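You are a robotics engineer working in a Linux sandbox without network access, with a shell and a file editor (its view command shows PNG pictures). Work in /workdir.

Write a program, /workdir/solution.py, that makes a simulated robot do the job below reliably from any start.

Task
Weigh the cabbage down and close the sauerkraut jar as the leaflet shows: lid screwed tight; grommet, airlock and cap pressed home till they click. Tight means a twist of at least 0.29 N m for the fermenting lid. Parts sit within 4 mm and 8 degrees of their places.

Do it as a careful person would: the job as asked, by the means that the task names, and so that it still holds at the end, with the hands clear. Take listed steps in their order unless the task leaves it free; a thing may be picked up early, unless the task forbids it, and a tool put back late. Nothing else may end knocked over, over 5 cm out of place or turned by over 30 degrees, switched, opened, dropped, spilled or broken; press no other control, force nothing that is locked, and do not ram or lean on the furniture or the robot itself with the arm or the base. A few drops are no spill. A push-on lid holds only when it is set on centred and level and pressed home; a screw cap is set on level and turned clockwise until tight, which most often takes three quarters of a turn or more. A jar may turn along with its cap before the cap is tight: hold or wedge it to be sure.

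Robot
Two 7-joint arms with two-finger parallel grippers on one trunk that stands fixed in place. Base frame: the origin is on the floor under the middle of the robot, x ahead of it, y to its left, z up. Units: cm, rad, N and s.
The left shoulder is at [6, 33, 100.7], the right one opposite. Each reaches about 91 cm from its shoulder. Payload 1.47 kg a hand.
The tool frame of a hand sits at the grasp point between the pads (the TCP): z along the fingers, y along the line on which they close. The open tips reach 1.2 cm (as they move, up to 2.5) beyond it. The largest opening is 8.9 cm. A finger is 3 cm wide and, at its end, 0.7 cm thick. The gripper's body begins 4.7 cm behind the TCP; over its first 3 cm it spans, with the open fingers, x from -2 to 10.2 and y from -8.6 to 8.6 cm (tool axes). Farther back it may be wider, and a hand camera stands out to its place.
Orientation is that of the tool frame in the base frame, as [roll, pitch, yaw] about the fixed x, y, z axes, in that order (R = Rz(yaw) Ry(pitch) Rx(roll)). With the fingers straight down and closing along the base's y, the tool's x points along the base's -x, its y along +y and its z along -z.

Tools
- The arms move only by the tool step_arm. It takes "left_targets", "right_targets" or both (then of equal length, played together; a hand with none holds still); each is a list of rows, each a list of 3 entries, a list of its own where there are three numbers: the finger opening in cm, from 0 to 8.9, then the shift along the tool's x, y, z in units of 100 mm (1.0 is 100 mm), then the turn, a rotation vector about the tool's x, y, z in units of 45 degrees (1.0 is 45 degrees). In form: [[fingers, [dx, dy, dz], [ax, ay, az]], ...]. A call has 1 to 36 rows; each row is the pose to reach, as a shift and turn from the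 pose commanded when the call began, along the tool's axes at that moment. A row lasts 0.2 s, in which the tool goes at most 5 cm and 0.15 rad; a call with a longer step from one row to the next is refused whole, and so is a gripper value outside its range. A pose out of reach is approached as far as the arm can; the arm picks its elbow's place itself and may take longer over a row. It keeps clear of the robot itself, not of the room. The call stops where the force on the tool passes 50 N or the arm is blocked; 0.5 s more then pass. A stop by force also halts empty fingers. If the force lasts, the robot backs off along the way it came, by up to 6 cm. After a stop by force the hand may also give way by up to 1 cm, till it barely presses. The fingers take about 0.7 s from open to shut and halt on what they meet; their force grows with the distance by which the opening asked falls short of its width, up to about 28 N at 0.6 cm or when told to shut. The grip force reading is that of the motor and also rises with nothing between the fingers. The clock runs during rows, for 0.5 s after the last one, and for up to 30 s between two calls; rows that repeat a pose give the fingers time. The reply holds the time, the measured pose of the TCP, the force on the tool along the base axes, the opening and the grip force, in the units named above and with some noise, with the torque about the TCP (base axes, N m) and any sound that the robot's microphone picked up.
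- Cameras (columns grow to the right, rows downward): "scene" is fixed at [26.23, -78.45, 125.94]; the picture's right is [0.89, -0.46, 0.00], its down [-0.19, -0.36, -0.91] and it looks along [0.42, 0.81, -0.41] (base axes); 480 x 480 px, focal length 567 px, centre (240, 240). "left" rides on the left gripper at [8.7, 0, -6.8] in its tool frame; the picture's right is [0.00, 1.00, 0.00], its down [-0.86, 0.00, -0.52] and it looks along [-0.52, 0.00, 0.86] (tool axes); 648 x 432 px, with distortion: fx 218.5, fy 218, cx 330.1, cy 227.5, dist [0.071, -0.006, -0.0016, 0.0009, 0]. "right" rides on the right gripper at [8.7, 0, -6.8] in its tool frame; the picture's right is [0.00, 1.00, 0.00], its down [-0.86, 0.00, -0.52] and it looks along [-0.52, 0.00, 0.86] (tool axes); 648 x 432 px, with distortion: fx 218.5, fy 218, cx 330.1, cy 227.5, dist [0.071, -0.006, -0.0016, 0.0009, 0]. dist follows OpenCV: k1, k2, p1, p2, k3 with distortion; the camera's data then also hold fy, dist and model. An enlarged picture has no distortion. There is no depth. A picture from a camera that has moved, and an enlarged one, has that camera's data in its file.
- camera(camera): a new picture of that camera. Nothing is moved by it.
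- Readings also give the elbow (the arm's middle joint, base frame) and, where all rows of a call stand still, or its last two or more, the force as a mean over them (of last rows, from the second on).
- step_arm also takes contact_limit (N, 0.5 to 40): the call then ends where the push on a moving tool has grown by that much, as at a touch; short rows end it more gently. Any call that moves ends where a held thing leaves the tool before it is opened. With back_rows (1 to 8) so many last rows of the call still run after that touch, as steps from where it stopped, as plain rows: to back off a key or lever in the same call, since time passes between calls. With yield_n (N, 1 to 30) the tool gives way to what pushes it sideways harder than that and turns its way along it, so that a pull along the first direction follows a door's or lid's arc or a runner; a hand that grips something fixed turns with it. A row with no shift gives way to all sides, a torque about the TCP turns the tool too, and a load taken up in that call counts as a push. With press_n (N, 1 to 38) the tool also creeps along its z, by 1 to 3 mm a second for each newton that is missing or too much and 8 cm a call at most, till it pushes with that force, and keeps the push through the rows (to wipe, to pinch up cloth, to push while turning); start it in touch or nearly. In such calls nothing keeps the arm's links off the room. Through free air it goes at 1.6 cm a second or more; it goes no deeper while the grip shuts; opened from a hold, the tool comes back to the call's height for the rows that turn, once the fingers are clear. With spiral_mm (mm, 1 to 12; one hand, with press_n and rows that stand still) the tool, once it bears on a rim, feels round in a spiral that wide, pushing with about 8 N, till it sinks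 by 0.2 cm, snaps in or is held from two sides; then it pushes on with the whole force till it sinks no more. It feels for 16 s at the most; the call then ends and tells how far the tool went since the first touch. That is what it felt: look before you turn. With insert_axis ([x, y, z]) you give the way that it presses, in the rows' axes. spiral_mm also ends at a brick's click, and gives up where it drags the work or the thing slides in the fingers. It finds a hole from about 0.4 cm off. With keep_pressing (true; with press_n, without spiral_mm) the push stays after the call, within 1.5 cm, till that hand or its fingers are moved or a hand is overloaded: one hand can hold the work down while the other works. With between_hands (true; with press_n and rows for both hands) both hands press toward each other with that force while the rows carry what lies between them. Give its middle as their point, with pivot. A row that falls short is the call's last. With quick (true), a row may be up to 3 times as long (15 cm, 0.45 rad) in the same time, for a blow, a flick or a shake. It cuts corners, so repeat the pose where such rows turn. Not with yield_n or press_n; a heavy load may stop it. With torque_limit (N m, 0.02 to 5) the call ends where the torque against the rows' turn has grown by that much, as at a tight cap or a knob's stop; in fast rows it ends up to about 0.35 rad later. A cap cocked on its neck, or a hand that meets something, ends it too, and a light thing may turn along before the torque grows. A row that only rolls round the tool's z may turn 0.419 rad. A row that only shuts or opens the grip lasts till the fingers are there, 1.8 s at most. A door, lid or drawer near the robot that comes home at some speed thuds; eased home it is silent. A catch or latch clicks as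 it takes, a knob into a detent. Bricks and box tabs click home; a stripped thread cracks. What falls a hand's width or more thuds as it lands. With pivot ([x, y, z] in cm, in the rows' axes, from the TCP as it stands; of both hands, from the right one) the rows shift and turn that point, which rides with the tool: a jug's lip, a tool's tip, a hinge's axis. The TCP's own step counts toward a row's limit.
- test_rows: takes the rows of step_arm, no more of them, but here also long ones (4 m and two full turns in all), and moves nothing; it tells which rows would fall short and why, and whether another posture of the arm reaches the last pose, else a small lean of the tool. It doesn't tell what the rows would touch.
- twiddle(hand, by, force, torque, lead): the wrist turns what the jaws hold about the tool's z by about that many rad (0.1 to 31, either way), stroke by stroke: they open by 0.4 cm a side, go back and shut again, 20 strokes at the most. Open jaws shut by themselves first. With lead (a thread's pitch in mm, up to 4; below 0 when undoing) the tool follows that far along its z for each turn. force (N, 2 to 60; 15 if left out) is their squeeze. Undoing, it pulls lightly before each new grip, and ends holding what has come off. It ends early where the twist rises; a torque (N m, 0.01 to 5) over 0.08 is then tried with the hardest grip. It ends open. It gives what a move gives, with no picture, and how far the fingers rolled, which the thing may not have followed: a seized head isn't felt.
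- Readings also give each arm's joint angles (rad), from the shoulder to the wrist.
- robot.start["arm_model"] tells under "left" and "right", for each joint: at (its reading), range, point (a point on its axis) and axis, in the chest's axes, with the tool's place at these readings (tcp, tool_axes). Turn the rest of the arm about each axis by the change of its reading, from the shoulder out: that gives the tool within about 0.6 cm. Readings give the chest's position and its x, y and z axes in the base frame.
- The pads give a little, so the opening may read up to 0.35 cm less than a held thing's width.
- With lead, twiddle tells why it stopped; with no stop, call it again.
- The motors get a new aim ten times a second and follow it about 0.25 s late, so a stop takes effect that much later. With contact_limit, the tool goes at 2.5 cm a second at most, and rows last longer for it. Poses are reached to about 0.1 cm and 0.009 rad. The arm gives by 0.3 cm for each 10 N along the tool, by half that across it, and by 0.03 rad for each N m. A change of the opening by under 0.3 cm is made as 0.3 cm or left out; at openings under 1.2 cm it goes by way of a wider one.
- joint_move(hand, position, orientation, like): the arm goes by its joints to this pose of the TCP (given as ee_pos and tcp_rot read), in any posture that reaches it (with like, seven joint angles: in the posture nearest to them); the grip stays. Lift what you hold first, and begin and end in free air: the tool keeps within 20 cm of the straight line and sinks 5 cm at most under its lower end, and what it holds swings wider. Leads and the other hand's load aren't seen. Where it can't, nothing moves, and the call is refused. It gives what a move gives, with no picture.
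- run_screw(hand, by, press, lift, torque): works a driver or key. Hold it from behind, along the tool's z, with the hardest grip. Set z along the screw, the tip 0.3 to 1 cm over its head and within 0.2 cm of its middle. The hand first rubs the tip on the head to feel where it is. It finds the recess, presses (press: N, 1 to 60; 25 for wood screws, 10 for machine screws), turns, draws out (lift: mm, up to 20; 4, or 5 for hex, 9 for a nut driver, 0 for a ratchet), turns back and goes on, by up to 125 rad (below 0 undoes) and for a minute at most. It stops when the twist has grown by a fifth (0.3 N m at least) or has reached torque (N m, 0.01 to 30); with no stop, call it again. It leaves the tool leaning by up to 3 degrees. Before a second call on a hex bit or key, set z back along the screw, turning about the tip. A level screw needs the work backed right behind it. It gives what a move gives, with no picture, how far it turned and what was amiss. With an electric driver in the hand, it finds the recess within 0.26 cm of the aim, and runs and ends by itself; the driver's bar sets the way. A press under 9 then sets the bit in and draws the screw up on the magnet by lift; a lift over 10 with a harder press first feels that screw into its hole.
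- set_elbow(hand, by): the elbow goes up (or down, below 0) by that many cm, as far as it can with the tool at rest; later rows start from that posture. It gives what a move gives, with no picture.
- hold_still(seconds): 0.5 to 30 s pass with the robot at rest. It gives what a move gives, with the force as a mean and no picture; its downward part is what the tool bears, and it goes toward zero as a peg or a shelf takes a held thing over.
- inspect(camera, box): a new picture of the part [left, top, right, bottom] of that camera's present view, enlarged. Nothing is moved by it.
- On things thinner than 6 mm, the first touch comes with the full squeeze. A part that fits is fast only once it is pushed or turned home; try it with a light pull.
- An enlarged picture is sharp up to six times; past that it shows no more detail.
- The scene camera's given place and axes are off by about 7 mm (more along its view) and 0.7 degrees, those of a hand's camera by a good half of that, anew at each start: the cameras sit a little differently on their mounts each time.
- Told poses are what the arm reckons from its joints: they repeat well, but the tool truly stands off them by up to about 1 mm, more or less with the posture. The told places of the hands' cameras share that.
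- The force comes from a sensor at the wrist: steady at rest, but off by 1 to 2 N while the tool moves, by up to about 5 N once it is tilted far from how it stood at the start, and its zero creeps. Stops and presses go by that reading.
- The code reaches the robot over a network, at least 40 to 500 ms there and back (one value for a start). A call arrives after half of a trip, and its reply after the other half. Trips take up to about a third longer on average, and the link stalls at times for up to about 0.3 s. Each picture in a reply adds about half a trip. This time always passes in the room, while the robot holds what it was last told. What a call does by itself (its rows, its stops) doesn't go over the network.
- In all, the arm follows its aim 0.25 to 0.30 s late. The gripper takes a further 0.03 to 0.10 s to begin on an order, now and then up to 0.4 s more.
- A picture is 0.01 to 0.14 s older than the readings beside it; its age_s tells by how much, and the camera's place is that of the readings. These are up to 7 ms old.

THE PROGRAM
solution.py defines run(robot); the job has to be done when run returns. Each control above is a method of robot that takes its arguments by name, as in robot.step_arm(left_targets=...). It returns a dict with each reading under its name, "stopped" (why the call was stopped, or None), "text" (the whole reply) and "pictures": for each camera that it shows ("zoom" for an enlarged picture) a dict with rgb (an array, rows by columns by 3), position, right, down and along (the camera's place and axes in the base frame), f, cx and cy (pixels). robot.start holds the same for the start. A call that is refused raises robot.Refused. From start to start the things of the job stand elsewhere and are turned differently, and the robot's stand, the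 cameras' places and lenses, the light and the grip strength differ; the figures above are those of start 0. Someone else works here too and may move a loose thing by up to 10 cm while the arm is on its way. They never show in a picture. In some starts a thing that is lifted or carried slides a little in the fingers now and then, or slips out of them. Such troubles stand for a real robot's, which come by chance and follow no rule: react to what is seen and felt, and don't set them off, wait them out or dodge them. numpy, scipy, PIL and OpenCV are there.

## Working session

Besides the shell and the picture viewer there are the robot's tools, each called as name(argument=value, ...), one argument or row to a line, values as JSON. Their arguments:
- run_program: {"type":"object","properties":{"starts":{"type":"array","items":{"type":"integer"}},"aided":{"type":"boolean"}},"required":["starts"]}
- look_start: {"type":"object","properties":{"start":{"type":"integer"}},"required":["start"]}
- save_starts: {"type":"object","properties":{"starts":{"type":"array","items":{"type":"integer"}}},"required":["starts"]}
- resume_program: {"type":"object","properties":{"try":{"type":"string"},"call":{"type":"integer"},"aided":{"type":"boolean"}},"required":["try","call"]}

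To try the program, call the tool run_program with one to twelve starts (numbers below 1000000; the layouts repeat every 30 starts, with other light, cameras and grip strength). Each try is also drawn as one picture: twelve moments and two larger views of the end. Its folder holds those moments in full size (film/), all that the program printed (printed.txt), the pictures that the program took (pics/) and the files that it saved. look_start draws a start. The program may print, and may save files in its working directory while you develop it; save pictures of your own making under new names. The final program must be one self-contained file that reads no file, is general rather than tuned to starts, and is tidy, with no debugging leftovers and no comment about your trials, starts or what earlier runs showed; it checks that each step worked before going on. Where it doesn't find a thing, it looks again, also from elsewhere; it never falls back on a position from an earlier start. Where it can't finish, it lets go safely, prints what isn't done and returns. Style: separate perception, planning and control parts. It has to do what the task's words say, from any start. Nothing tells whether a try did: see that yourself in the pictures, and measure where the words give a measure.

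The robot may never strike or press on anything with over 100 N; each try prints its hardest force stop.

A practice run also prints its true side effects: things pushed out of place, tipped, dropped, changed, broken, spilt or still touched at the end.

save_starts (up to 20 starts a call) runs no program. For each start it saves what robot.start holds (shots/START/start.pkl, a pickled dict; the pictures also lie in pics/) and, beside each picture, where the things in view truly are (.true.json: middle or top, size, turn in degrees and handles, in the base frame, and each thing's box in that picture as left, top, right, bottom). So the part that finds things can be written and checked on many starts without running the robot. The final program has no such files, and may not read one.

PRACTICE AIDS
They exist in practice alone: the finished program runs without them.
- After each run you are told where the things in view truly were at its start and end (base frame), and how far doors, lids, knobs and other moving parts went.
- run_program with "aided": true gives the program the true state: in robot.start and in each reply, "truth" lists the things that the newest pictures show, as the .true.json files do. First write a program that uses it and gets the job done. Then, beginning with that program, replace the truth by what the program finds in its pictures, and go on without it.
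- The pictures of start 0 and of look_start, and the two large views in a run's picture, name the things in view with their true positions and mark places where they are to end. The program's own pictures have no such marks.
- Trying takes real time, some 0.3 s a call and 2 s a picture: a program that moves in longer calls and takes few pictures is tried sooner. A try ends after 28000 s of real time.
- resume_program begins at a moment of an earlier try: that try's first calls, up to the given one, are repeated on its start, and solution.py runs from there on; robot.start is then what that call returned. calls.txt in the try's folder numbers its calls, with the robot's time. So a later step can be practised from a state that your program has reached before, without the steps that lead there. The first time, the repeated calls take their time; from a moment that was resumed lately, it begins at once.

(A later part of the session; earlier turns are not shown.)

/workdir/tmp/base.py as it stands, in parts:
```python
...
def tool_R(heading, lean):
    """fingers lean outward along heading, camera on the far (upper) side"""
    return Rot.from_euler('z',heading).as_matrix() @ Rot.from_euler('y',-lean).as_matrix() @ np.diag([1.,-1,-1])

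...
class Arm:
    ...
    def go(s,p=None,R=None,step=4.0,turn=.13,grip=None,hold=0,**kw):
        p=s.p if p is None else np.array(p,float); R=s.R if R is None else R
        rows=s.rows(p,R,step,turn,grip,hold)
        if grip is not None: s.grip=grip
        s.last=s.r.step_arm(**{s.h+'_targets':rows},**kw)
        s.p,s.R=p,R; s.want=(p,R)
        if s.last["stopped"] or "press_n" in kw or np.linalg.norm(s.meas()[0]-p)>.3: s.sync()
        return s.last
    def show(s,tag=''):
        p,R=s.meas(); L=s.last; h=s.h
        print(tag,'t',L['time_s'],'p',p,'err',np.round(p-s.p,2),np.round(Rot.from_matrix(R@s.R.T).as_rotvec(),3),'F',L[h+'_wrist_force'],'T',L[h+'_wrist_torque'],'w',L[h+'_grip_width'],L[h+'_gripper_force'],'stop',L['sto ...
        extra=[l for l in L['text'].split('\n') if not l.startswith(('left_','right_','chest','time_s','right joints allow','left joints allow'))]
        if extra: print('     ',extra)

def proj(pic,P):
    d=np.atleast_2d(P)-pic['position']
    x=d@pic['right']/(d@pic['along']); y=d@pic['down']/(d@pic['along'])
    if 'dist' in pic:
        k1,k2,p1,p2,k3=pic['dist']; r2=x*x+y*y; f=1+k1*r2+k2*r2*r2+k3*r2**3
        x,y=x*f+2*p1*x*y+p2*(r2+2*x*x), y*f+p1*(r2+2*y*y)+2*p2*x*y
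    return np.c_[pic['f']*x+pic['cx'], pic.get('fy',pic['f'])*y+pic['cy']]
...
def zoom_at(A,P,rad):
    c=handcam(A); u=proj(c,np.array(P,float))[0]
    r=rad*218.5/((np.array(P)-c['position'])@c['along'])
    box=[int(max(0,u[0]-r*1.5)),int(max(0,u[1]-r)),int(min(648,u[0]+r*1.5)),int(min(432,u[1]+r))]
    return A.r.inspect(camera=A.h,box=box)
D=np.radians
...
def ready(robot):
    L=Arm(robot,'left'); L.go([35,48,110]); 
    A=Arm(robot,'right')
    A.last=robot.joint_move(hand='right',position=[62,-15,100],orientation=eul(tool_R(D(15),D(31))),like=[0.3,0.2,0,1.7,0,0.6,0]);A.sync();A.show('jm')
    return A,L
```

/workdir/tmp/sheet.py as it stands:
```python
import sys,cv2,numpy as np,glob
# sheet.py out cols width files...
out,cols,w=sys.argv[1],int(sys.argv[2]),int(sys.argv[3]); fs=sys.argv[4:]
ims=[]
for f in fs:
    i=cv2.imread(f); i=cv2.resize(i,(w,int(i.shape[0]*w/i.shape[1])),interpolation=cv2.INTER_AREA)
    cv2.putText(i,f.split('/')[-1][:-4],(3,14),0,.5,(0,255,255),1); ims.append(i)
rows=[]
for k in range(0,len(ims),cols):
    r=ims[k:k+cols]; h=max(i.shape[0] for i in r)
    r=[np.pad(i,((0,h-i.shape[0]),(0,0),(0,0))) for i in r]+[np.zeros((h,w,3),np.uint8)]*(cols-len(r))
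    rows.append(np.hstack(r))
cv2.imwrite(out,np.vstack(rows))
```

```bash
cd /workdir; grep '^lean' runs/008_start11/printed.txt | sed 's/err.*F /F /; s/stop stopped in.*got q/q/' | cut -c1-190
python3 - <<'EOF'
s=open('/workdir/tmp/base.py').read()
s=s.replace("'stop',L['stopped'],","'STOP' if L['stopped'] else '',")
open('/workdir/tmp/base.py','w').write(s)
EOF
cat tmp/base.py > solution.py; cat >> solution.py <<'EOF'

def run(robot):
    A,L=ready(robot)
    sc=robot.start['pictures']['scene']
    def z(P,r):
        P=np.array(P,float); u=proj(sc,P)[0]; k=r*sc['f']/((P-sc['position'])@sc['along'])
        robot.inspect(camera='scene',box=[int(max(0,u[0]-k)),int(max(0,u[1]-k)),int(u[0]+k),int(u[1]+k)])
    P=np.array([62,-25,98.])
    h=np.arctan2(*(P-sc['position'])[1::-1])
    A.go(P,tool_R(h-np.pi/2,0),grip=1.3,hold=4); A.show('pose')
    z(P+[0,0,2],6); z(P+[0,0,12],18)
    A.go(R=tool_R(h,0)); A.show('pose')
    z(P+[0,0,2],6); z(P+[0,0,12],18)
    A.go(grip=5,hold=3)
    z(P+[0,0,2],6)
    A.go(grip=8.9,hold=3)
    z(P+[0,0,4],10)
EOF
```

```text
lean 0 g 0 t 17.2 p [ 61.88 -48.04  76.51] F [-0.1, -0.3, 0.3] T [0.03, -0.04, 0.01] w 0.0 21.9 q [-0.08, 0.644, -0.206, 1.766, 0.178, 0.754, -0.119]
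lean 0 g 1.3 t 22.9 p [ 62.01 -48.06  76.59] F [-0.1, -0.3, 0.1] T [0.04, -0.01, 0.0] w 1.28 0.1 q [-0.082, 0.644, -0.204, 1.761, 0.176, 0.757, -0.117]
lean 0 g 2.3 t 28.6 p [ 62.   -47.93  76.6 ] F [-0.3, -0.2, 0.2] T [0.04, -0.03, 0.01] w 2.28 0.1 q [-0.08, 0.644, -0.204, 1.763, 0.176, 0.757, -0.115]
lean 0 g 4.1 t 34.5 p [ 61.99 -48.04  76.48] F [-0.2, 0.0, 0.4] T [0.0, -0.02, 0.0] w 4.08 0.2 q [-0.084, 0.646, -0.202, 1.763, 0.176, 0.754, -0.117]
lean 0 g 6.5 t 41.2 p [ 62.01 -47.98  76.07] F [-0.4, -0.3, 0.6] T [0.02, -0.05, 0.0] w 6.48 0.1 q [-0.084, 0.653, -0.201, 1.763, 0.178, 0.745, -0.108]
lean 31 g 0 t 49.8 p [ 61.92 -47.99  76.92] F [0.1, -0.2, 0.4] T [0.03, 0.02, 0.0] w 0.0 21.4 q [-0.286, 0.529, 0.08, 2.243, 0.302, -0.182, -0.283]
lean 31 g 1.3 t 54.7 p [ 61.99 -48.02  76.99] F [0.1, -0.1, 0.5] T [0.03, 0.03, 0.01] w 1.28 0.0 q [-0.283, 0.529, 0.077, 2.241, 0.3, -0.178, -0.281]
lean 31 g 2.3 t 59.6 p [ 62.03 -48.02  77.  ] F [-0.1, 0.0, 0.5] T [0.02, 0.02, 0.0] w 2.28 0.0 q [-0.283, 0.529, 0.075, 2.239, 0.298, -0.176, -0.279]
lean 31 g 4.1 t 64.7 p [ 61.97 -48.02  76.89] F [0.2, 0.0, 0.6] T [-0.01, 0.03, 0.0] w 4.08 0.0 q [-0.286, 0.531, 0.079, 2.241, 0.297, -0.182, -0.279]
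lean 31 g 6.5 t 70.5 p [ 62.07 -47.98  76.58] F [0.0, -0.1, 0.6] T [0.01, 0.05, 0.0] w 6.48 0.5 q [-0.283, 0.543, 0.077, 2.236, 0.295, -0.187, -0.276]
lean 45 g 0 t 78.8 p [ 61.96 -48.    76.85] F [0.3, -0.2, 0.4] T [0.03, 0.06, 0.01] w 0.0 21.4 q [-0.457, 0.646, 0.251, 2.33, 0.194, -0.618, -0.262]
lean 45 g 1.3 t 84.0 p [ 62.   -48.01  76.89] F [0.3, -0.3, 0.6] T [0.03, 0.07, 0.0] w 1.28 0.1 q [-0.456, 0.644, 0.25, 2.328, 0.192, -0.614, -0.258]
lean 45 g 2.3 t 89.1 p [ 62.03 -48.03  76.89] F [0.3, -0.2, 0.5] T [0.02, 0.08, 0.0] w 2.28 0.1 q [-0.454, 0.644, 0.246, 2.328, 0.19, -0.613, -0.257]
lean 45 g 4.1 t 94.8 p [ 62.04 -47.92  76.82] F [0.5, -0.2, 0.2] T [0.02, 0.06, 0.0] w 4.08 0.2 q [-0.449, 0.646, 0.243, 2.328, 0.19, -0.616, -0.253]
lean 45 g 6.5 t 100.7 p [ 61.9  -48.04  76.53] F [0.3, -0.5, 0.6] T [0.06, 0.04, 0.02] w 6.48 0.0 q [-0.452, 0.653, 0.241, 2.328, 0.18, -0.621, -0.25]
```

run_program(
  starts=[11],
  aided=true,
)

```text
start 11: the program ran to its end; ended at 20 s after 12 calls; force stops 0; side effects: none; picture: runs/009_start11/film.png
truly, at the start (base frame, cm): press disc middle [62.5, 3.5, 76.7], turned -90.0 degrees; half weight middle [62.5, 12.4, 76.5], turned -90.0 degrees; half weight middle [73.0, 12.4, 76.5], turned -90.0 degrees; sealing ring middle [62.5, -7.6, 75.4], turned -90.0 degrees; float bell middle [60.0, -29.0, 76.5], turned -90.0 degrees; fermenting lid middle [62.5, -19.8, 76.6], turned -90.0 degrees; rubber grommet middle [74.0, -25.0, 77.4], turned -90.0 degrees; airlock cup middle [74.0, -30.8, 78.9], turned -90.0 degrees; dust cap middle [66.5, -31.2, 75.6], turned -90.0 degrees; slate slab middle [73.5, -9.0, 75.7], turned -90.0 degrees; sauerkraut jar middle [81.5, -9.0, 81.3], turned -90.0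 degrees
truly, at the end (base frame, cm): press disc middle [62.5, 3.5, 76.7], turned -90.0 degrees; half weight middle [62.5, 12.4, 76.5], turned -90.0 degrees; half weight middle [73.0, 12.4, 76.5], turned -90.0 degrees; sealing ring middle [62.5, -7.6, 75.4], turned -90.0 degrees; float bell middle [60.0, -29.0, 76.5], turned -90.0 degrees; fermenting lid middle [62.5, -19.8, 76.6], turned -90.0 degrees; rubber grommet middle [74.0, -25.0, 77.4], turned -90.0 degrees; airlock cup middle [74.0, -30.8, 78.9], turned -90.0 degrees; dust cap middle [66.5, -31.2, 75.6], turned -90.0 degrees; slate slab middle [73.5, -9.0, 75.7], turned -90.0 degrees; sauerkraut jar middle [81.5, -9.0, 81.3], turned -90.0 degrees; airlock leaflet middle [103.2, -15.3, 87.3], turned -92.0 degrees
jm t 7.7 p [ 62.06 -14.98 100.01] err [0. 0. 0.] [0. 0. 0.] F [0.3, -0.2, 0.2] T [0.03, 0.05, 0.01] w 8.87 0.1  q [0.209, 0.054, 0.106, 2.103, -0.073, 0.445, 0.11]
pose t 10.5 p [ 61.89 -24.99  97.97] err [-0.11  0.01 -0.03] [-0.003  0.004 -0.002] F [-0.2, -0.1, 0.1] T [0.02, -0.04, 0.0] w 1.28 0.1  q [0.208, 0.318, -0.077, 1.597, 0.023, 1.232, 0.255]
pose t 14.5 p [ 61.95 -24.96  98.03] err [-0.05  0.04  0.03] [-0.002  0.001  0.001] F [-0.2, -0.1, -0.1] T [0.03, -0.03, 0.0] w 1.28 0.1  q [0.047, 0.318, 0.113, 1.597, -0.04, 1.23, -1.278]
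```

```bash
cd /workdir; python3 tmp/sheet.py tmp/a.png 3 480 runs/009_start11/pics/*zoom.png; cat runs/009_start11/pics/*zoom.json
```

```text
{"position": [53.8, -90.55, 109.66], "right": [0.9907, -0.1362, 0.0], "down": [-0.0312, -0.2269, -0.9734], "along": [0.1326, 0.9644, -0.229], "f": 2678.4, "cx": 274.3, "cy": 473.8, "age_s": 0.075}{"position": [53.8, -90.55, 109.66], "right": [0.9907, -0.1362, 0.0], "down": [-0.0312, -0.2269, -0.9734], "along": [0.1326, 0.9644, -0.229], "f": 855.8, "cx": 251.0, "cy": 447.1, "age_s": 0.099}{"position": [53.8, -90.55, 109.66], "right": [0.9907, -0.1362, 0.0], "down": [-0.0312, -0.2269, -0.9734], "along": [0.1326, 0.9644, -0.229], "f": 2678.4, "cx": 274.3, "cy": 473.8, "age_s": 0.118}{"position": [53.8, -90.55, 109.66], "right": [0.9907, -0.1362, 0.0], "down": [-0.0312, -0.2269, -0.9734], "along": [0.1326, 0.9644, -0.229], "f": 855.8, "cx": 251.0, "cy": 447.1, "age_s": 0.079}{"position": [53.8, -90.55, 109.66], "right": [0.9907, -0.1362, 0.0], "down": [-0.0312, -0.2269, -0.9734], "along": [0.1326, 0.9644, -0.229], "f": 2678.4, "cx": 274.3, "cy": 473.8, "age_s": 0.112}{"position": [53.8, -90.55, 109.66], "right": [0.9907, -0.1362, 0.0], "down": [-0.0312, -0.2269, -0.9734], "along": [0.1326, 0.9644, -0.229], "f": 1586.5, "cx": 262.2, "cy": 424.6, "age_s": 0.058}
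```

View /workdir/tmp/a.png

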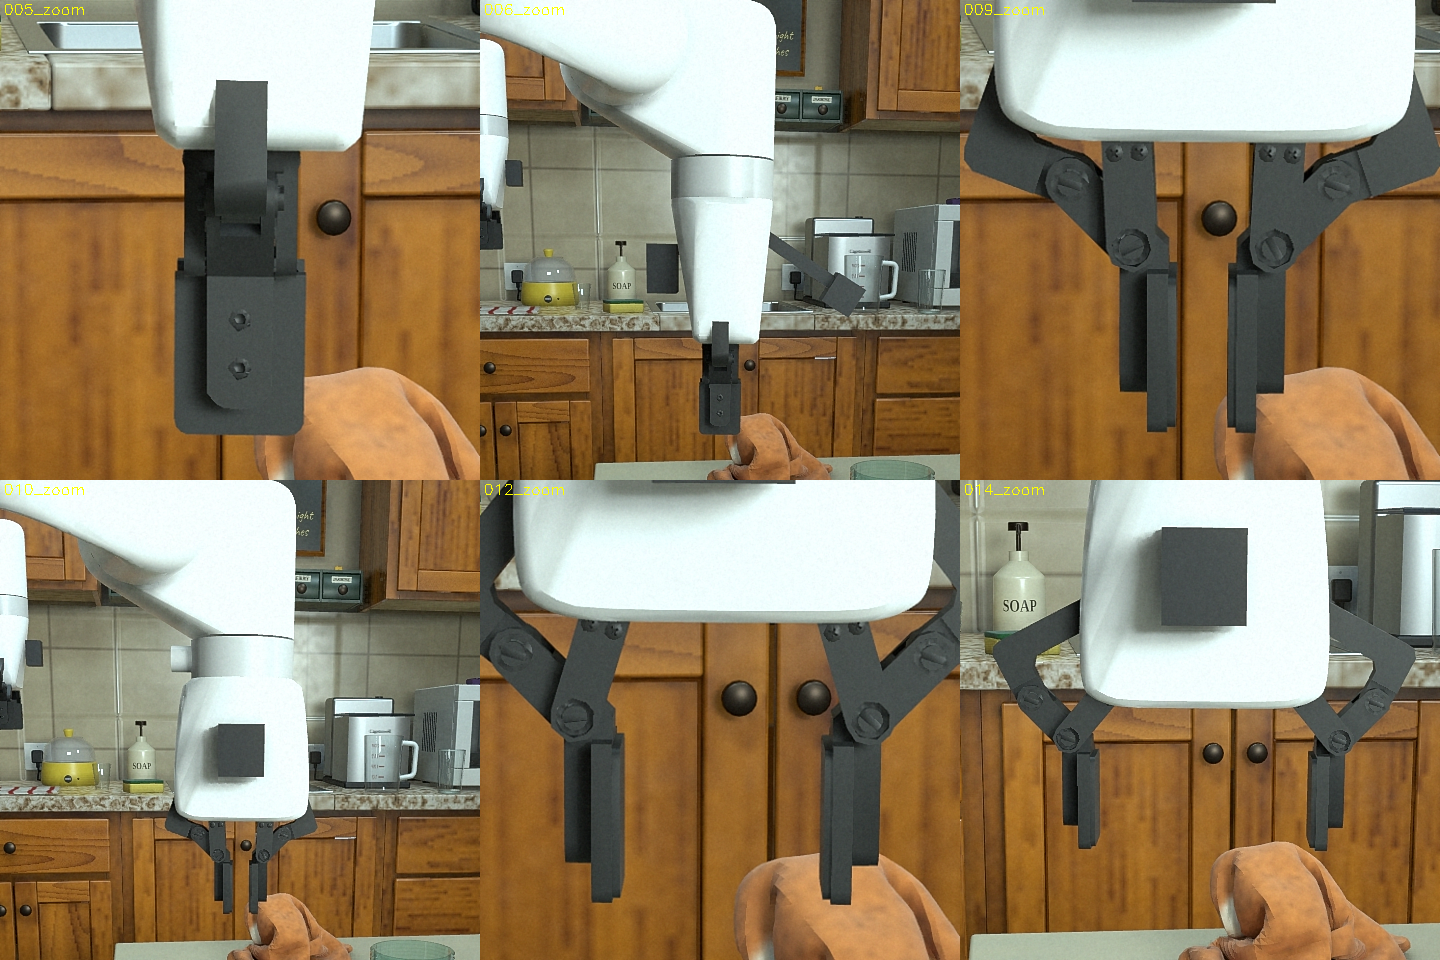

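```bash
cd /workdir
cat >> tmp/base.py <<'EOF'
def tipL(g): return 2.6-(4.95-np.sqrt(4.95**2-(g/2-1)**2))
def tcp_for(axis_pt,R,g,u0=-.15,v0=0):
    """TCP that puts the fingers' low corner at axis_pt (+u0 along heading)"""
    y=R[:,1]; u=np.cross([0,0,1.],y); u/=np.linalg.norm(u)
    lean=np.arccos(min(1,-R[2,2]))
    return np.array(axis_pt,float)+u0*u+v0*y-tipL(g)*R[:,2]+1.5*min(1,lean/.5)*R[:,0]
def truth(A,names=None,cam='scene'):
    r=A.r.camera(camera=cam)
    for t in r['truth']:
        if names is None or t['name'] in names: print('   TRUE',t['name'],t.get('centre'),t.get('yaw'),t.get('tilt'),t.get('foot_top_z'))
UP=np.array([0,0,1.])
def pick(A,P,h,lean,w,op,u0=-.15,v0=0,safe=95,sq=.7):
    R=tool_R(D(h),D(lean)); p=tcp_for(P,R,w,u0,v0)
    A.go([A.p[0],A.p[1],max(A.p[2],safe)])
    A.go([p[0],p[1],safe],R,grip=op)
    A.go(p+UP*3); A.go(p,step=.5,contact_limit=5); A.show('down')
    A.go(grip=max(0,w-sq),hold=2); A.show('grip')
    A.go(p+UP*3,step=1); A.show('lift')
    return p
EOF
cat tmp/base.py > solution.py; cat >> solution.py <<'EOF'

J=np.array([81.5,-9,0])
def run(robot):
    A,L=ready(robot)
    # disc
    pick(A,[62.5,3.5,77.2],25,31,1.05,3.5)
    A.go([A.p[0],A.p[1],94.5]); 
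    R=tool_R(D(17),D(31)); p=tcp_for(J+UP*(87.6+2.2),R,1.05)
    A.go(p+UP*1.5,R); A.show('over jar'); robot.camera(camera='right')
    A.go(p-UP*2,step=.25,contact_limit=3); A.show('in1')
    A.go(p-UP*5.5,step=.2,contact_limit=3); A.show('in2')
    A.go(grip=2,hold=2); A.go(p+UP*2); truth(A,['press disc'])
    zoom_at(A,J+UP*87.6,5.5)
    # weight A (peg 1.2 from chord; bbox centre 1.45 from chord)
    pick(A,[73,12.65,77.1],25,31,1.35,3.5)
    A.go([A.p[0],A.p[1],94.5]); 
    R=tool_R(D(25),D(31)); p=tcp_for(J+[0,-1.95,87.6+2.1],R,1.35)
    A.go(p+UP*1.5,R); A.show('over jar'); robot.camera(camera='right')
    A.go(p-UP*4.5,step=.2,contact_limit=2); A.show('in')
    truth(A,['press disc','half weight'])
    robot.camera(camera='right')
    A.go(A.p+UP*.3)
    A.go(grip=1.75,hold=2); A.show('open'); A.go(p+UP*2); truth(A,['press disc','half weight'])
    zoom_at(A,J+UP*87.6,5.5)
    # weight B
    pick(A,[62.5,12.65,76.9],60,10,1.35,3.5,u0=0)
    R=tool_R(D(-100),D(10)); p=tcp_for([62.5,2,76.9],R,1.35,0)
    A.go(p+UP*2,R); A.show('turned')
    A.go(p-UP*.5,step=.2,contact_limit=2); A.show('set')
    A.go(grip=3,hold=2); A.go(A.p+UP*10); truth(A,['half weight'])
    pick(A,[62.5,2,77.1],40,31,1.35,3.5)
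    A.go([A.p[0],A.p[1],94.5]); 
    R=tool_R(D(20),D(31)); p=tcp_for(J+[0,1.95,87.6+2.1],R,1.35)
    A.go(p+UP*1.5,R); A.show('over jar'); robot.camera(camera='right')
    A.go(p-UP*4.5,step=.2,contact_limit=2); A.show('in')
    truth(A,['press disc','half weight'])
    A.go(A.p+UP*.3)
    A.go(grip=1.75,hold=2); A.show('open'); A.go(p+UP*2); truth(A,['press disc','half weight'])
    zoom_at(A,J+UP*87.6,5.5)
    # ring
    pick(A,[62.5,-7.6,75.2],17,31,.85,3,v0=3.8,u0=-.3)
    truth(A,['sealing ring']); robot.camera(camera='right')
    A.go([A.p[0],A.p[1],93]); 
    R=tool_R(D(17),D(31)); p=tcp_for(J+[0,0,87.6+.2],R,.85,-.3,3.8)
    A.go(p+UP*1.5,R); A.show('over jar'); robot.camera(camera='right'); truth(A,['sealing ring'])
    A.go(p-UP*1.5,step=.15,contact_limit=2); A.show('in')
    truth(A,['sealing ring'])
    A.go(grip=1.5,hold=2); A.show('open'); A.go(p+UP*4); truth(A)
    A.go([77.5,-10.2,93],grip=6)
    zoom_at(A,J+UP*87.6,5.5)
EOF
```

```text
(no output)
```

run_program(
  starts=[11],
  aided=true,
)

```text
start 11: the program ran to its end; ended at 132 s after 80 calls; force stops 0; side effects: none; picture: runs/010_start11/film.png
truly, at the start (base frame, cm): press disc middle [62.5, 3.5, 76.7], turned -90.0 degrees; half weight middle [62.5, 12.4, 76.5], turned -90.0 degrees; half weight middle [73.0, 12.4, 76.5], turned -90.0 degrees; sealing ring middle [62.5, -7.6, 75.4], turned -90.0 degrees; float bell middle [60.0, -29.0, 76.5], turned -90.0 degrees; fermenting lid middle [62.5, -19.8, 76.6], turned -90.0 degrees; rubber grommet middle [74.0, -25.0, 77.4], turned -90.0 degrees; airlock cup middle [74.0, -30.8, 78.9], turned -90.0 degrees; dust cap middle [66.5, -31.2, 75.6], turned -90.0 degrees; slate slab middle [73.5, -9.0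, 75.7], turned -90.0 degrees; sauerkraut jar middle [81.5, -9.0, 81.3], turned -90.0 degrees
truly, at the end (base frame, cm): press disc middle [81.3, -9.1, 85.3], turned -99.0 degrees; half weight middle [81.5, -6.8, 85.4], turned 89.0 degrees; half weight middle [70.9, 3.5, 76.5], turned -102.0 degrees; sealing ring middle [62.3, -7.9, 75.4], turned -83.0 degrees; float bell middle [60.0, -29.0, 76.5], turned -90.0 degrees; fermenting lid middle [62.5, -19.8, 76.6], turned -90.0 degrees; rubber grommet middle [74.0, -25.0, 77.4], turned -90.0 degrees; airlock cup middle [74.0, -30.8, 78.9], turned -90.0 degrees; dust cap middle [66.5, -31.2, 75.6], turned -90.0 degrees; sauerkraut jar middle [81.5, -9.1, 81.3], turned -89.0 degrees; slate slab middle [73.5, -9.0, 75.7], turned -90.0 degrees; airlock leaflet middle [103.2, -15.3, 87.3], turned -92.0 degrees
 1.124, -0.014, 0.583, -0.021]
   TRUE press disc [81.3, -9.1, 85.3] -99.0 0 [83.6, 87.1]
   TRUE half weight [81.5, -6.8, 85.4] 89.0 0 [83.9, 86.9]
   TRUE half weight [70.9, 3.5, 76.5] -102.0 0 [75.0, 78.0]
down t 115.9 p [ 63.35 -11.23  78.14] err [ 0.06  0.1  -0.03] [ 0.004  0.003 -0.003] F [0.1, -0.4, 0.1] T [0.05, 0.03, 0.02] w 2.99 0.1  q [0.431, 0.562, -0.084, 2.119, -0.129, -0.077, 0.211]
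grip t 117.7 p [ 63.33 -11.23  78.13] err [ 0.04  0.1  -0.04] [ 0.004  0.004 -0.003] F [0.2, -0.3, 0.1] T [0.05, 0.03, 0.02] w 0.88 28.2  q [0.431, 0.562, -0.084, 2.119, -0.129, -0.077, 0.211]
lift t 119.1 p [ 63.34 -11.19  81.16] err [0. 0. 0.] [0. 0. 0.] F [0.2, -0.2, 0.1] T [0.03, 0.04, 0.01] w 0.0 22.4 STOP q [0.422, 0.485, -0.072, 2.129, -0.129, -0.009, 0.204]
      ['stopped in row 3 (right hand): the held thing left the tool; the commanded pose is now the measured one']
   TRUE sealing ring [62.3, -7.9, 75.4] -83.0 0 [75.0, 75.9]
over jar t 122.8 p [ 82.32 -12.73  92.3 ] err [0.03 0.   0.03] [0.002 0.003 0.   ] F [1.0, -0.3, 0.8] T [0.04, 0.17, 0.04] w 0.0 22.5  q [0.23, 0.841, 0.042, 1.147, -0.007, 0.616, -0.044]
   TRUE sealing ring [62.3, -7.9, 75.4] -83.0 0 [75.0, 75.9]
in t 126.9 p [ 82.25 -12.75  90.54] err [0. 0. 0.] [0. 0. 0.] F [0.1, -0.5, 0.7] T [0.06, 0.03, 0.04] w 0.0 22.1 STOP q [0.23, 0.855, 0.04, 1.175, -0.009, 0.572, -0.042]
      ["stopped in row 14 (right hand): the force on the tool changed by as much as was asked; the commanded pose now lies on the row's line, as far along as the tool got"]
   TRUE sealing ring [62.3, -7.9, 75.4] -83.0 0 [75.0, 75.9]
open t 128.8 p [ 82.25 -12.75  90.54] err [0. 0. 0.] [0. 0. 0.] F [0.2, -0.5, 0.0] T [0.06, 0.03, 0.04] w 1.48 0.1  q [0.23, 0.855, 0.04, 1.175, -0.009, 0.572, -0.042]
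   TRUE press disc [81.3, -9.1, 85.3] -99.0 0 [83.6, 87.1]
   TRUE half weight [81.5, -6.8, 85.4] 89.0 0 [83.9, 86.9]
   TRUE half weight [70.9, 3.5, 76.5] -102.0 0 [75.0, 78.0]
   TRUE sealing ring [62.3, -7.9, 75.4] -83.0 0 [75.0, 75.9]
   TRUE float bell [60.0, -29.0, 76.5] -90.0 0 [75.0, 78.0]
   TRUE fermenting lid [62.5, -19.8, 76.6] -90.0 0 [75.0, 78.2]
   TRUE rubber grommet [74.0, -25.0, 77.4] -90.0 0 [76.5, 78.4]
   TRUE airlock cup [74.0, -30.8, 78.9] -90.0 0 [75.3, 82.6]
   TRUE dust cap [66.5, -31.2, 75.6] -90.0 0 [75.0, 76.2]
   TRUE sauerkraut jar [81.5, -9.1, 81.3] -89.0 0 [75.0, 87.6]
   TRUE slate slab [73.5, -9.0, 75.7] -90.0 0 [74.0, 77.4]
   TRUE airlock leaflet [103.2, -15.3, 87.3] -92.0 0 [74.0, 100.5]
```

```bash
cd /workdir; cat > tmp/pr.sh <<'EOF'
#!/bin/bash
# compact print of a run's log
sed -e 's/ q \[.*//' -e 's/err \[[^]]*\] \[[^]]*\] //' -e 's/the force on the tool changed by as much as was asked/CONTACT/' -e 's/; the commanded pose.*//' $1/printed.txt | cut -c1-${2:-200}
EOF
chmod +x tmp/pr.sh; tmp/pr.sh runs/010_start11 | head -52; python3 tmp/sheet.py tmp/a.png 3 540 $(ls runs/010_start11/pics/*{right,zoom}.png | sort | sed -n 2,10p)
```

```text
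jm t 7.7 p [ 62.06 -14.98 100.01] F [0.3, -0.2, 0.2] T [0.03, 0.05, 0.01] w 8.87 0.1 
down t 14.1 p [62.21  3.36 80.18] F [-0.1, -0.4, 0.1] T [0.04, 0.0, 0.03] w 3.52 0.1 
grip t 15.9 p [62.21  3.36 80.16] F [0.1, 0.0, 0.2] T [0.0, 0.03, 0.01] w 1.04 16.6 
lift t 17.3 p [62.21  3.34 83.16] F [0.1, 0.1, -0.1] T [-0.01, 0.01, 0.0] w 1.04 16.5 
over jar t 20.6 p [81.24 -9.06 94.24] F [-0.3, 0.4, 0.0] T [-0.06, -0.04, -0.03] w 1.04 17.1 
in1 t 24.5 p [81.22 -9.09 90.7 ] F [-0.1, 0.0, 0.3] T [-0.01, 0.01, 0.0] w 1.04 16.1 
in2 t 28.0 p [81.25 -9.11 88.74] F [0.1, -0.2, 0.7] T [0.05, -0.04, 0.01] w 1.04 16.8 STOP
      ["stopped in row 13 (right hand): CONTACT
   TRUE press disc [81.6, -9.0, 85.3] -98.0 0 [83.6, 87.1]
down t 37.8 p [72.82 12.61 80.07] F [0.0, 0.0, 0.3] T [-0.01, 0.03, 0.0] w 3.43 0.0 
grip t 39.4 p [72.83 12.6  80.17] F [0.0, -0.1, -0.1] T [0.02, -0.01, 0.01] w 0.71 0.0 
lift t 40.7 p [72.81 12.58 83.11] F [-0.2, -0.2, -0.1] T [0.03, -0.03, 0.0] w 0.71 0.0 
over jar t 44.5 p [ 81.32 -11.06  94.21] F [-0.3, 0.1, -0.5] T [-0.03, -0.06, -0.02] w 0.71 0.1 
in t 51.5 p [ 81.35 -11.05  88.69] F [0.1, -0.2, 0.8] T [0.01, 0.05, 0.01] w 0.71 0.0 STOP
      ["stopped in row 30 (right hand): CONTACT
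   TRUE press disc [81.6, -9.0, 85.3] -98.0 0 [83.6, 87.1]
   TRUE half weight [62.5, 12.4, 76.5] -90.0 0 [75.0, 78.0]
   TRUE half weight [70.9, 3.5, 76.5] -102.0 0 [75.0, 78.0]
open t 54.7 p [ 81.26 -10.93  89.12] F [-1.0, 2.3, 2.3] T [0.0, 0.0, 0.0] w 1.68 0.0 
   TRUE press disc [81.4, -9.0, 85.3] -99.0 0 [83.6, 87.1]
   TRUE half weight [62.5, 12.4, 76.5] -90.0 0 [75.0, 78.0]
   TRUE half weight [70.9, 3.5, 76.5] -102.0 0 [75.0, 78.0]
down t 63.8 p [62.52 12.76 79.5 ] F [-0.3, -0.2, 0.1] T [0.02, -0.03, 0.0] w 3.52 0.0 
grip t 65.5 p [62.52 12.76 79.52] F [-0.2, -0.1, 0.2] T [-0.01, -0.02, 0.0] w 1.28 16.3 
lift t 67.1 p [62.56 12.72 82.57] F [-0.1, -0.2, -0.5] T [0.02, -0.01, -0.01] w 1.28 15.9 
turned t 72.3 p [62.46  1.94 81.46] F [0.2, 0.0, -0.2] T [0.0, 0.03, -0.01] w 1.28 16.1 
set t 75.2 p [62.55  2.01 79.84] F [0.3, -0.1, 0.1] T [0.04, 0.01, -0.01] w 1.28 15.9 STOP
      ["stopped in row 11 (right hand): CONTACT
   TRUE half weight [62.5, 2.3, 76.5] 108.0 0 [75.0, 78.0]
   TRUE half weight [70.9, 3.5, 76.5] -102.0 0 [75.0, 78.0]
down t 89.8 p [62.31  1.84 80.12] F [0.1, -0.2, -0.4] T [0.04, 0.0, 0.02] w 3.52 0.0 
grip t 91.4 p [62.29  1.83 80.09] F [-0.4, -0.4, 0.0] T [0.04, -0.03, 0.0] w 1.28 16.5 
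lift t 92.7 p [62.3   1.74 83.1 ] F [-0.2, -0.3, -0.7] T [0.04, -0.02, 0.0] w 1.28 16.5 
over jar t 97.8 p [81.33 -7.14 94.15] F [-0.1, -0.2, -0.3] T [0.02, 0.02, 0.0] w 1.28 16.5 
in t 103.9 p [81.27 -7.15 89.45] F [0.3, -0.7, -0.1] T [0.02, 0.03, 0.0] w 1.28 16.2 STOP
      ["stopped in row 25 (right hand): CONTACT
   TRUE press disc [81.3, -9.0, 85.3] -99.0 0 [83.6, 87.1]
   TRUE half weight [81.6, -6.9, 85.8] 89.0 0 [84.3, 87.3]
   TRUE half weight [70.9, 3.5, 76.5] -102.0 0 [75.0, 78.0]
open t 106.8 p [81.26 -7.15 89.77] F [0.0, -0.4, 0.1] T [0.05, 0.02, 0.02] w 1.68 0.0 
   TRUE press disc [81.3, -9.1, 85.3] -99.0 0 [83.6, 87.1]
   TRUE half weight [81.5, -6.8, 85.4] 89.0 0 [83.9, 86.9]
   TRUE half weight [70.9, 3.5, 76.5] -102.0 0 [75.0, 78.0]
down t 115.9 p [ 63.35 -11.23  78.14] F [0.1, -0.4, 0.1] T [0.05, 0.03, 0.02] w 2.99 0.1 
grip t 117.7 p [ 63.33 -11.23  78.13] F [0.2, -0.3, 0.1] T [0.05, 0.03, 0.02] w 0.88 28.2 
lift t 119.1 p [ 63.34 -11.19  81.16] F [0.2, -0.2, 0.1] T [0.03, 0.04, 0.01] w 0.0 22.4 STOP
      ['stopped in row 3 (right hand): the held thing left the tool
   TRUE sealing ring [62.3, -7.9, 75.4] -83.0 0 [75.0, 75.9]
over jar t 122.8 p [ 82.32 -12.73  92.3 ] F [1.0, -0.3, 0.8] T [0.04, 0.17, 0.04] w 0.0 22.5 
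   TRUE sealing ring [62.3, -7.9, 75.4] -83.0 0 [75.0, 75.9]
in t 126.9 p [ 82.25 -12.75  90.54] F [0.1, -0.5, 0.7] T [0.06, 0.03, 0.04] w 0.0 22.1 STOP
      ["stopped in row 14 (right hand): CONTACT
```

View /workdir/tmp/a.png

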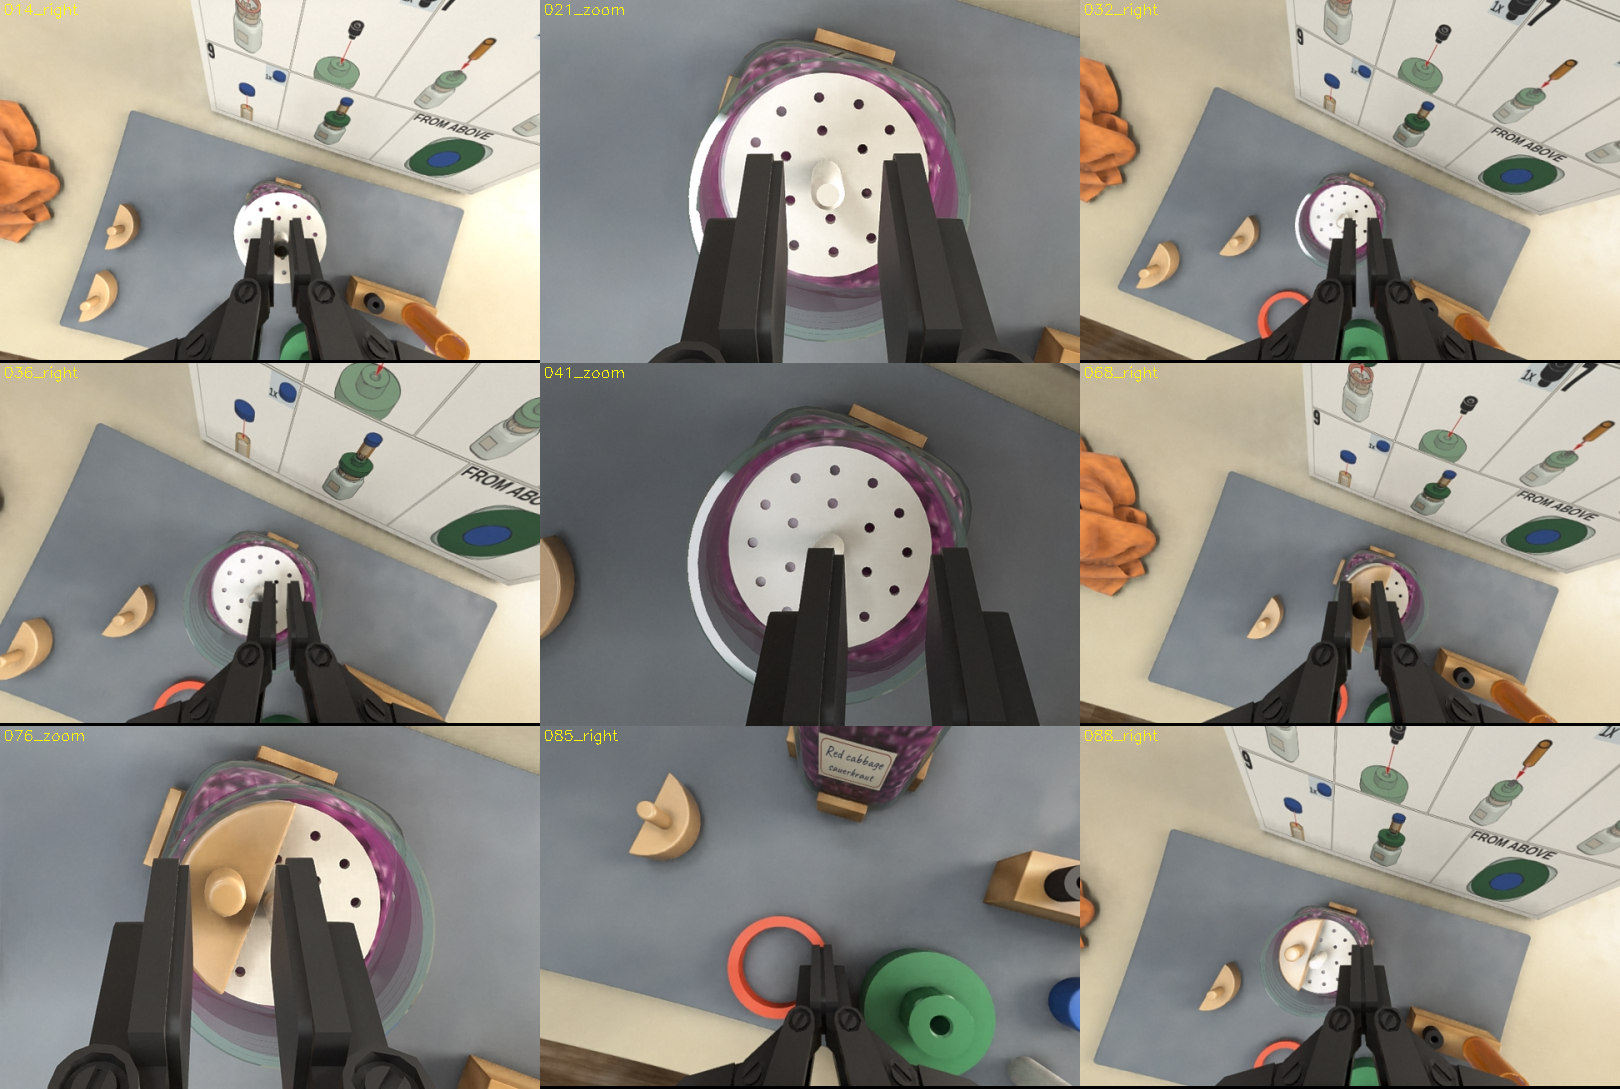

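```bash
cd /workdir; cat >> tmp/base.py <<'EOF'
def where(A,name,cam='scene'):
    r=A.r.camera(camera=cam)
    return [t for t in r['truth'] if t['name']==name]
def side(A,P,r):
    sc=A.r.start['pictures']['scene']
    P=np.array(P,float); u=proj(sc,P)[0]; k=r*sc['f']/((P-sc['position'])@sc['along'])
    A.r.inspect(camera='scene',box=[int(max(0,u[0]-k)),int(max(0,u[1]-k)),int(min(480,u[0]+k)),int(min(480,u[1]+k))])
EOF
cat tmp/base.py > solution.py; cat >> solution.py <<'EOF'

def run(robot):
    A,L=ready(robot)
    A.go([62,-8,88])
    for (v0,u0,z,sq,lean) in [(3.8,-.3,75.2,.7,31),(3.8,-.3,75.1,.2,31),(-3.8,-.3,75.1,.7,31),(3.8,0,75.1,.7,45)]:
        P=np.array(where(A,'sealing ring')[0]['centre']); P[2]=z
        print('---',v0,u0,z,sq,lean,P)
        p=pick(A,P,17,lean,.88,2.5,v0=v0,u0=u0,safe=84,sq=sq)
        A.go(hold=5); A.show('held')
        truth(A,['sealing ring']); side(A,P+UP*3,7)
        A.go(p+UP*.1,step=.3,contact_limit=3); A.go(grip=2.5,hold=2); A.go(A.p+UP*5)
    # from inside
    P=np.array(where(A,'sealing ring')[0]['centre']); P[2]=75.15
    R=tool_R(D(17),D(31)); p=tcp_for(P,R,5.3,-.4)
    A.go(p+UP*3,R,grip=4,hold=2); A.go(p+UP*.1,step=.5,contact_limit=3); A.show('inside')
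    for g in [5.0,5.3,5.6,5.9]:
        A.go(grip=g,hold=2); A.show(f'g {g}')
    A.go(p+UP*3,step=1); A.go(hold=5); A.show('held')
    truth(A,['sealing ring']); side(A,P+UP*3,7); zoom_at(A,P+UP*3,5.5)
    A.go(p+UP*.2,step=.3,contact_limit=3); A.go(grip=4,hold=2); A.go(A.p+UP*5)
    truth(A,['sealing ring'])
EOF
```

```text
(no output)
```

run_program(
  starts=[0],
  aided=true,
)

```text
start 0: the program ran to its end; ended at 87 s after 71 calls; force stops 0; side effects: none; picture: runs/011_start0/film.png
truly, at the start (base frame, cm): press disc middle [62.5, 3.5, 76.7], turned -90.0 degrees; half weight middle [62.5, 12.4, 76.5], turned -90.0 degrees; half weight middle [73.0, 12.4, 76.5], turned -90.0 degrees; sealing ring middle [62.5, -7.6, 75.4], turned -90.0 degrees; float bell middle [60.0, -29.0, 76.5], turned -90.0 degrees; fermenting lid middle [62.5, -19.8, 76.6], turned -90.0 degrees; rubber grommet middle [74.0, -25.0, 77.4], turned -90.0 degrees; airlock cup middle [74.0, -30.8, 78.9], turned -90.0 degrees; dust cap middle [66.5, -31.2, 75.6], turned -90.0 degrees
truly, at the end (base frame, cm): press disc middle [62.5, 3.5, 76.7], turned -90.0 degrees; half weight middle [62.5, 12.4, 76.5], turned -90.0 degrees; half weight middle [73.0, 12.4, 76.5], turned -90.0 degrees; sealing ring middle [61.8, -7.9, 75.4], turned -84.0 degrees; float bell middle [60.0, -29.0, 76.5], turned -90.0 degrees; fermenting lid middle [62.5, -19.8, 76.6], turned -90.0 degrees; rubber grommet middle [74.0, -25.0, 77.4], turned -90.0 degrees; airlock cup middle [74.0, -30.8, 78.9], turned -90.0 degrees; dust cap middle [66.5, -31.2, 75.6], turned -90.0 degrees; slate slab middle [73.5, -9.0, 75.7], turned -90.0 degrees; sauerkraut jar middle [81.5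, -9.0, 81.3], turned -90.0 degrees; airlock leaflet middle [103.0, -1.0, 87.3], turned -88.0 degrees
1, -0.8] T [-0.01, -0.14, -0.03] w 0.9 19.4  q [0.714, 0.51, -0.244, 2.098, -0.188, 0.024, 0.426]
held t 48.4 p [60.73 -4.29 81.01] err [-0.04 -0.03 -0.06] [-0.004  0.004 -0.006] F [-0.8, 0.0, -0.9] T [0.0, -0.16, -0.02] w 0.9 18.9  q [0.714, 0.51, -0.244, 2.098, -0.188, 0.024, 0.426]
   TRUE sealing ring [62.1, -7.8, 78.5] -87.0 0 [78.0, 79.0]
--- 3.8 0 75.1 0.7 45 [62.1 -7.7 75.1]
down t 59.7 p [ 62.46 -11.55  77.99] err [-0.03  0.    0.01] [ 0.     0.004 -0.004] F [-0.4, 0.4, -0.6] T [-0.05, -0.1, -0.05] w 2.5 0.1  q [0.695, 0.663, -0.379, 2.251, -0.188, -0.527, 0.396]
grip t 61.3 p [ 62.45 -11.57  77.95] err [-0.04 -0.02 -0.03] [ 0.     0.004 -0.004] F [-0.6, 0.4, -0.9] T [-0.04, -0.14, -0.06] w 0.8 16.7  q [0.695, 0.663, -0.379, 2.251, -0.188, -0.529, 0.394]
lift t 62.5 p [ 62.45 -11.66  80.91] err [-0.04 -0.11 -0.07] [-0.001  0.003 -0.005] F [-0.3, 0.4, -0.6] T [-0.06, -0.08, -0.06] w 0.8 16.0  q [0.698, 0.569, -0.386, 2.279, -0.204, -0.464, 0.382]
held t 64.3 p [ 62.48 -11.61  80.94] err [-0.01 -0.06 -0.04] [ 0.     0.004 -0.004] F [-0.2, 0.3, -0.6] T [-0.04, -0.07, -0.05] w 0.8 16.4  q [0.696, 0.569, -0.384, 2.278, -0.204, -0.464, 0.382]
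   TRUE sealing ring [61.9, -7.8, 78.6] -84.0 1 [78.0, 79.1]
inside t 72.9 p [61.62 -7.93 77.99] err [ 0.01 -0.04 -0.02] [-0.     0.003 -0.005] F [0.1, 0.6, -0.9] T [-0.07, -0.05, -0.04] w 4.03 0.1  q [0.578, 0.564, -0.182, 2.122, -0.243, -0.072, 0.403]
g 5.0 t 74.3 p [61.6  -7.93 77.98] err [-0.01 -0.04 -0.03] [-0.002  0.005 -0.006] F [0.0, 0.5, -0.8] T [-0.06, -0.05, -0.04] w 5.06 0.0  q [0.578, 0.564, -0.182, 2.122, -0.243, -0.072, 0.403]
g 5.3 t 75.5 p [61.6  -7.93 77.98] err [-0.01 -0.04 -0.03] [-0.002  0.005 -0.006] F [-0.3, 0.4, -0.9] T [-0.05, -0.1, -0.04] w 5.28 0.0  q [0.578, 0.564, -0.182, 2.122, -0.243, -0.072, 0.403]
g 5.6 t 76.7 p [61.6  -7.93 77.97] err [-0.01 -0.04 -0.04] [-0.002  0.005 -0.006] F [-0.1, 0.5, -0.9] T [-0.07, -0.06, -0.04] w 5.5 0.1  q [0.578, 0.564, -0.182, 2.122, -0.243, -0.072, 0.403]
g 5.9 t 77.9 p [61.6  -7.93 77.96] err [-0.01 -0.04 -0.05] [-0.002  0.005 -0.006] F [0.0, 0.5, -0.9] T [-0.06, -0.05, -0.04] w 5.89 0.1  q [0.578, 0.564, -0.182, 2.122, -0.243, -0.072, 0.403]
held t 80.9 p [61.56 -7.92 80.88] err [-0.05 -0.03 -0.03] [-0.001  0.005 -0.004] F [-0.1, 0.3, -0.5] T [-0.04, -0.03, -0.02] w 5.89 0.1  q [0.562, 0.487, -0.162, 2.135, -0.243, -0.007, 0.391]
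   TRUE sealing ring [61.8, -7.8, 78.5] -84.0 1 [77.9, 79.0]
   TRUE sealing ring [61.8, -7.9, 75.4] -84.0 0 [75.0, 75.9]
```

```bash
cd /workdir; tmp/pr.sh runs/011_start0 | head -20; python3 tmp/sheet.py tmp/a.png 3 400 runs/011_start0/pics/*zoom.png
```

```text
jm t 6.2 p [ 61.99 -15.02 100.04] F [-0.7, 0.3, -0.4] T [-0.06, -0.1, -0.05] w 8.9 0.0 
--- 3.8 -0.3 75.2 0.7 31 [62.5 -7.6 75.2]
down t 14.0 p [ 63.2  -11.38  78.1 ] F [-0.4, 0.3, -0.2] T [-0.05, -0.07, -0.03] w 2.5 0.0 
grip t 15.6 p [ 63.21 -11.38  78.11] F [-0.3, 0.5, -0.2] T [-0.05, -0.07, -0.04] w 0.83 15.8 
lift t 16.8 p [ 63.23 -11.33  81.14] F [-0.2, 0.2, -0.5] T [-0.03, -0.05, -0.03] w 0.83 16.1 
held t 18.6 p [ 63.24 -11.34  81.13] F [-0.2, 0.2, -0.7] T [-0.03, -0.06, -0.03] w 0.83 16.1 
   TRUE sealing ring [62.3, -7.7, 78.5] -86.0 0 [78.0, 79.0]
--- 3.8 -0.3 75.1 0.2 31 [62.3 -7.7 75.1]
down t 28.2 p [ 63.04 -11.47  77.99] F [0.1, 0.3, -0.4] T [-0.05, -0.01, -0.02] w 2.43 0.1 
grip t 29.6 p [ 63.05 -11.45  78.02] F [-0.1, 0.3, -0.5] T [-0.04, -0.05, -0.03] w 0.83 19.6 
lift t 30.8 p [ 63.04 -11.46  80.98] F [-0.1, 0.2, -1.1] T [-0.03, -0.08, -0.02] w 0.83 19.7 
held t 32.6 p [ 63.04 -11.44  80.98] F [0.1, 0.1, -0.5] T [-0.03, -0.01, -0.01] w 0.83 20.0 
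   TRUE sealing ring [62.2, -7.8, 78.5] -85.0 1 [78.0, 79.0]
--- -3.8 -0.3 75.1 0.7 31 [62.2 -7.8 75.1]
down t 43.8 p [60.72 -4.31 77.98] F [0.0, 0.6, -0.7] T [-0.07, -0.06, -0.05] w 2.53 0.0 
grip t 45.4 p [60.71 -4.31 77.98] F [-0.1, 0.5, -0.7] T [-0.06, -0.06, -0.05] w 0.9 19.5 
lift t 46.6 p [60.72 -4.3  81.02] F [-0.7, 0.1, -0.8] T [-0.01, -0.14, -0.03] w 0.9 19.4 
held t 48.4 p [60.73 -4.29 81.01] F [-0.8, 0.0, -0.9] T [0.0, -0.16, -0.02] w 0.9 18.9 
   TRUE sealing ring [62.1, -7.8, 78.5] -87.0 0 [78.0, 79.0]
--- 3.8 0 75.1 0.7 45 [62.1 -7.7 75.1]
```

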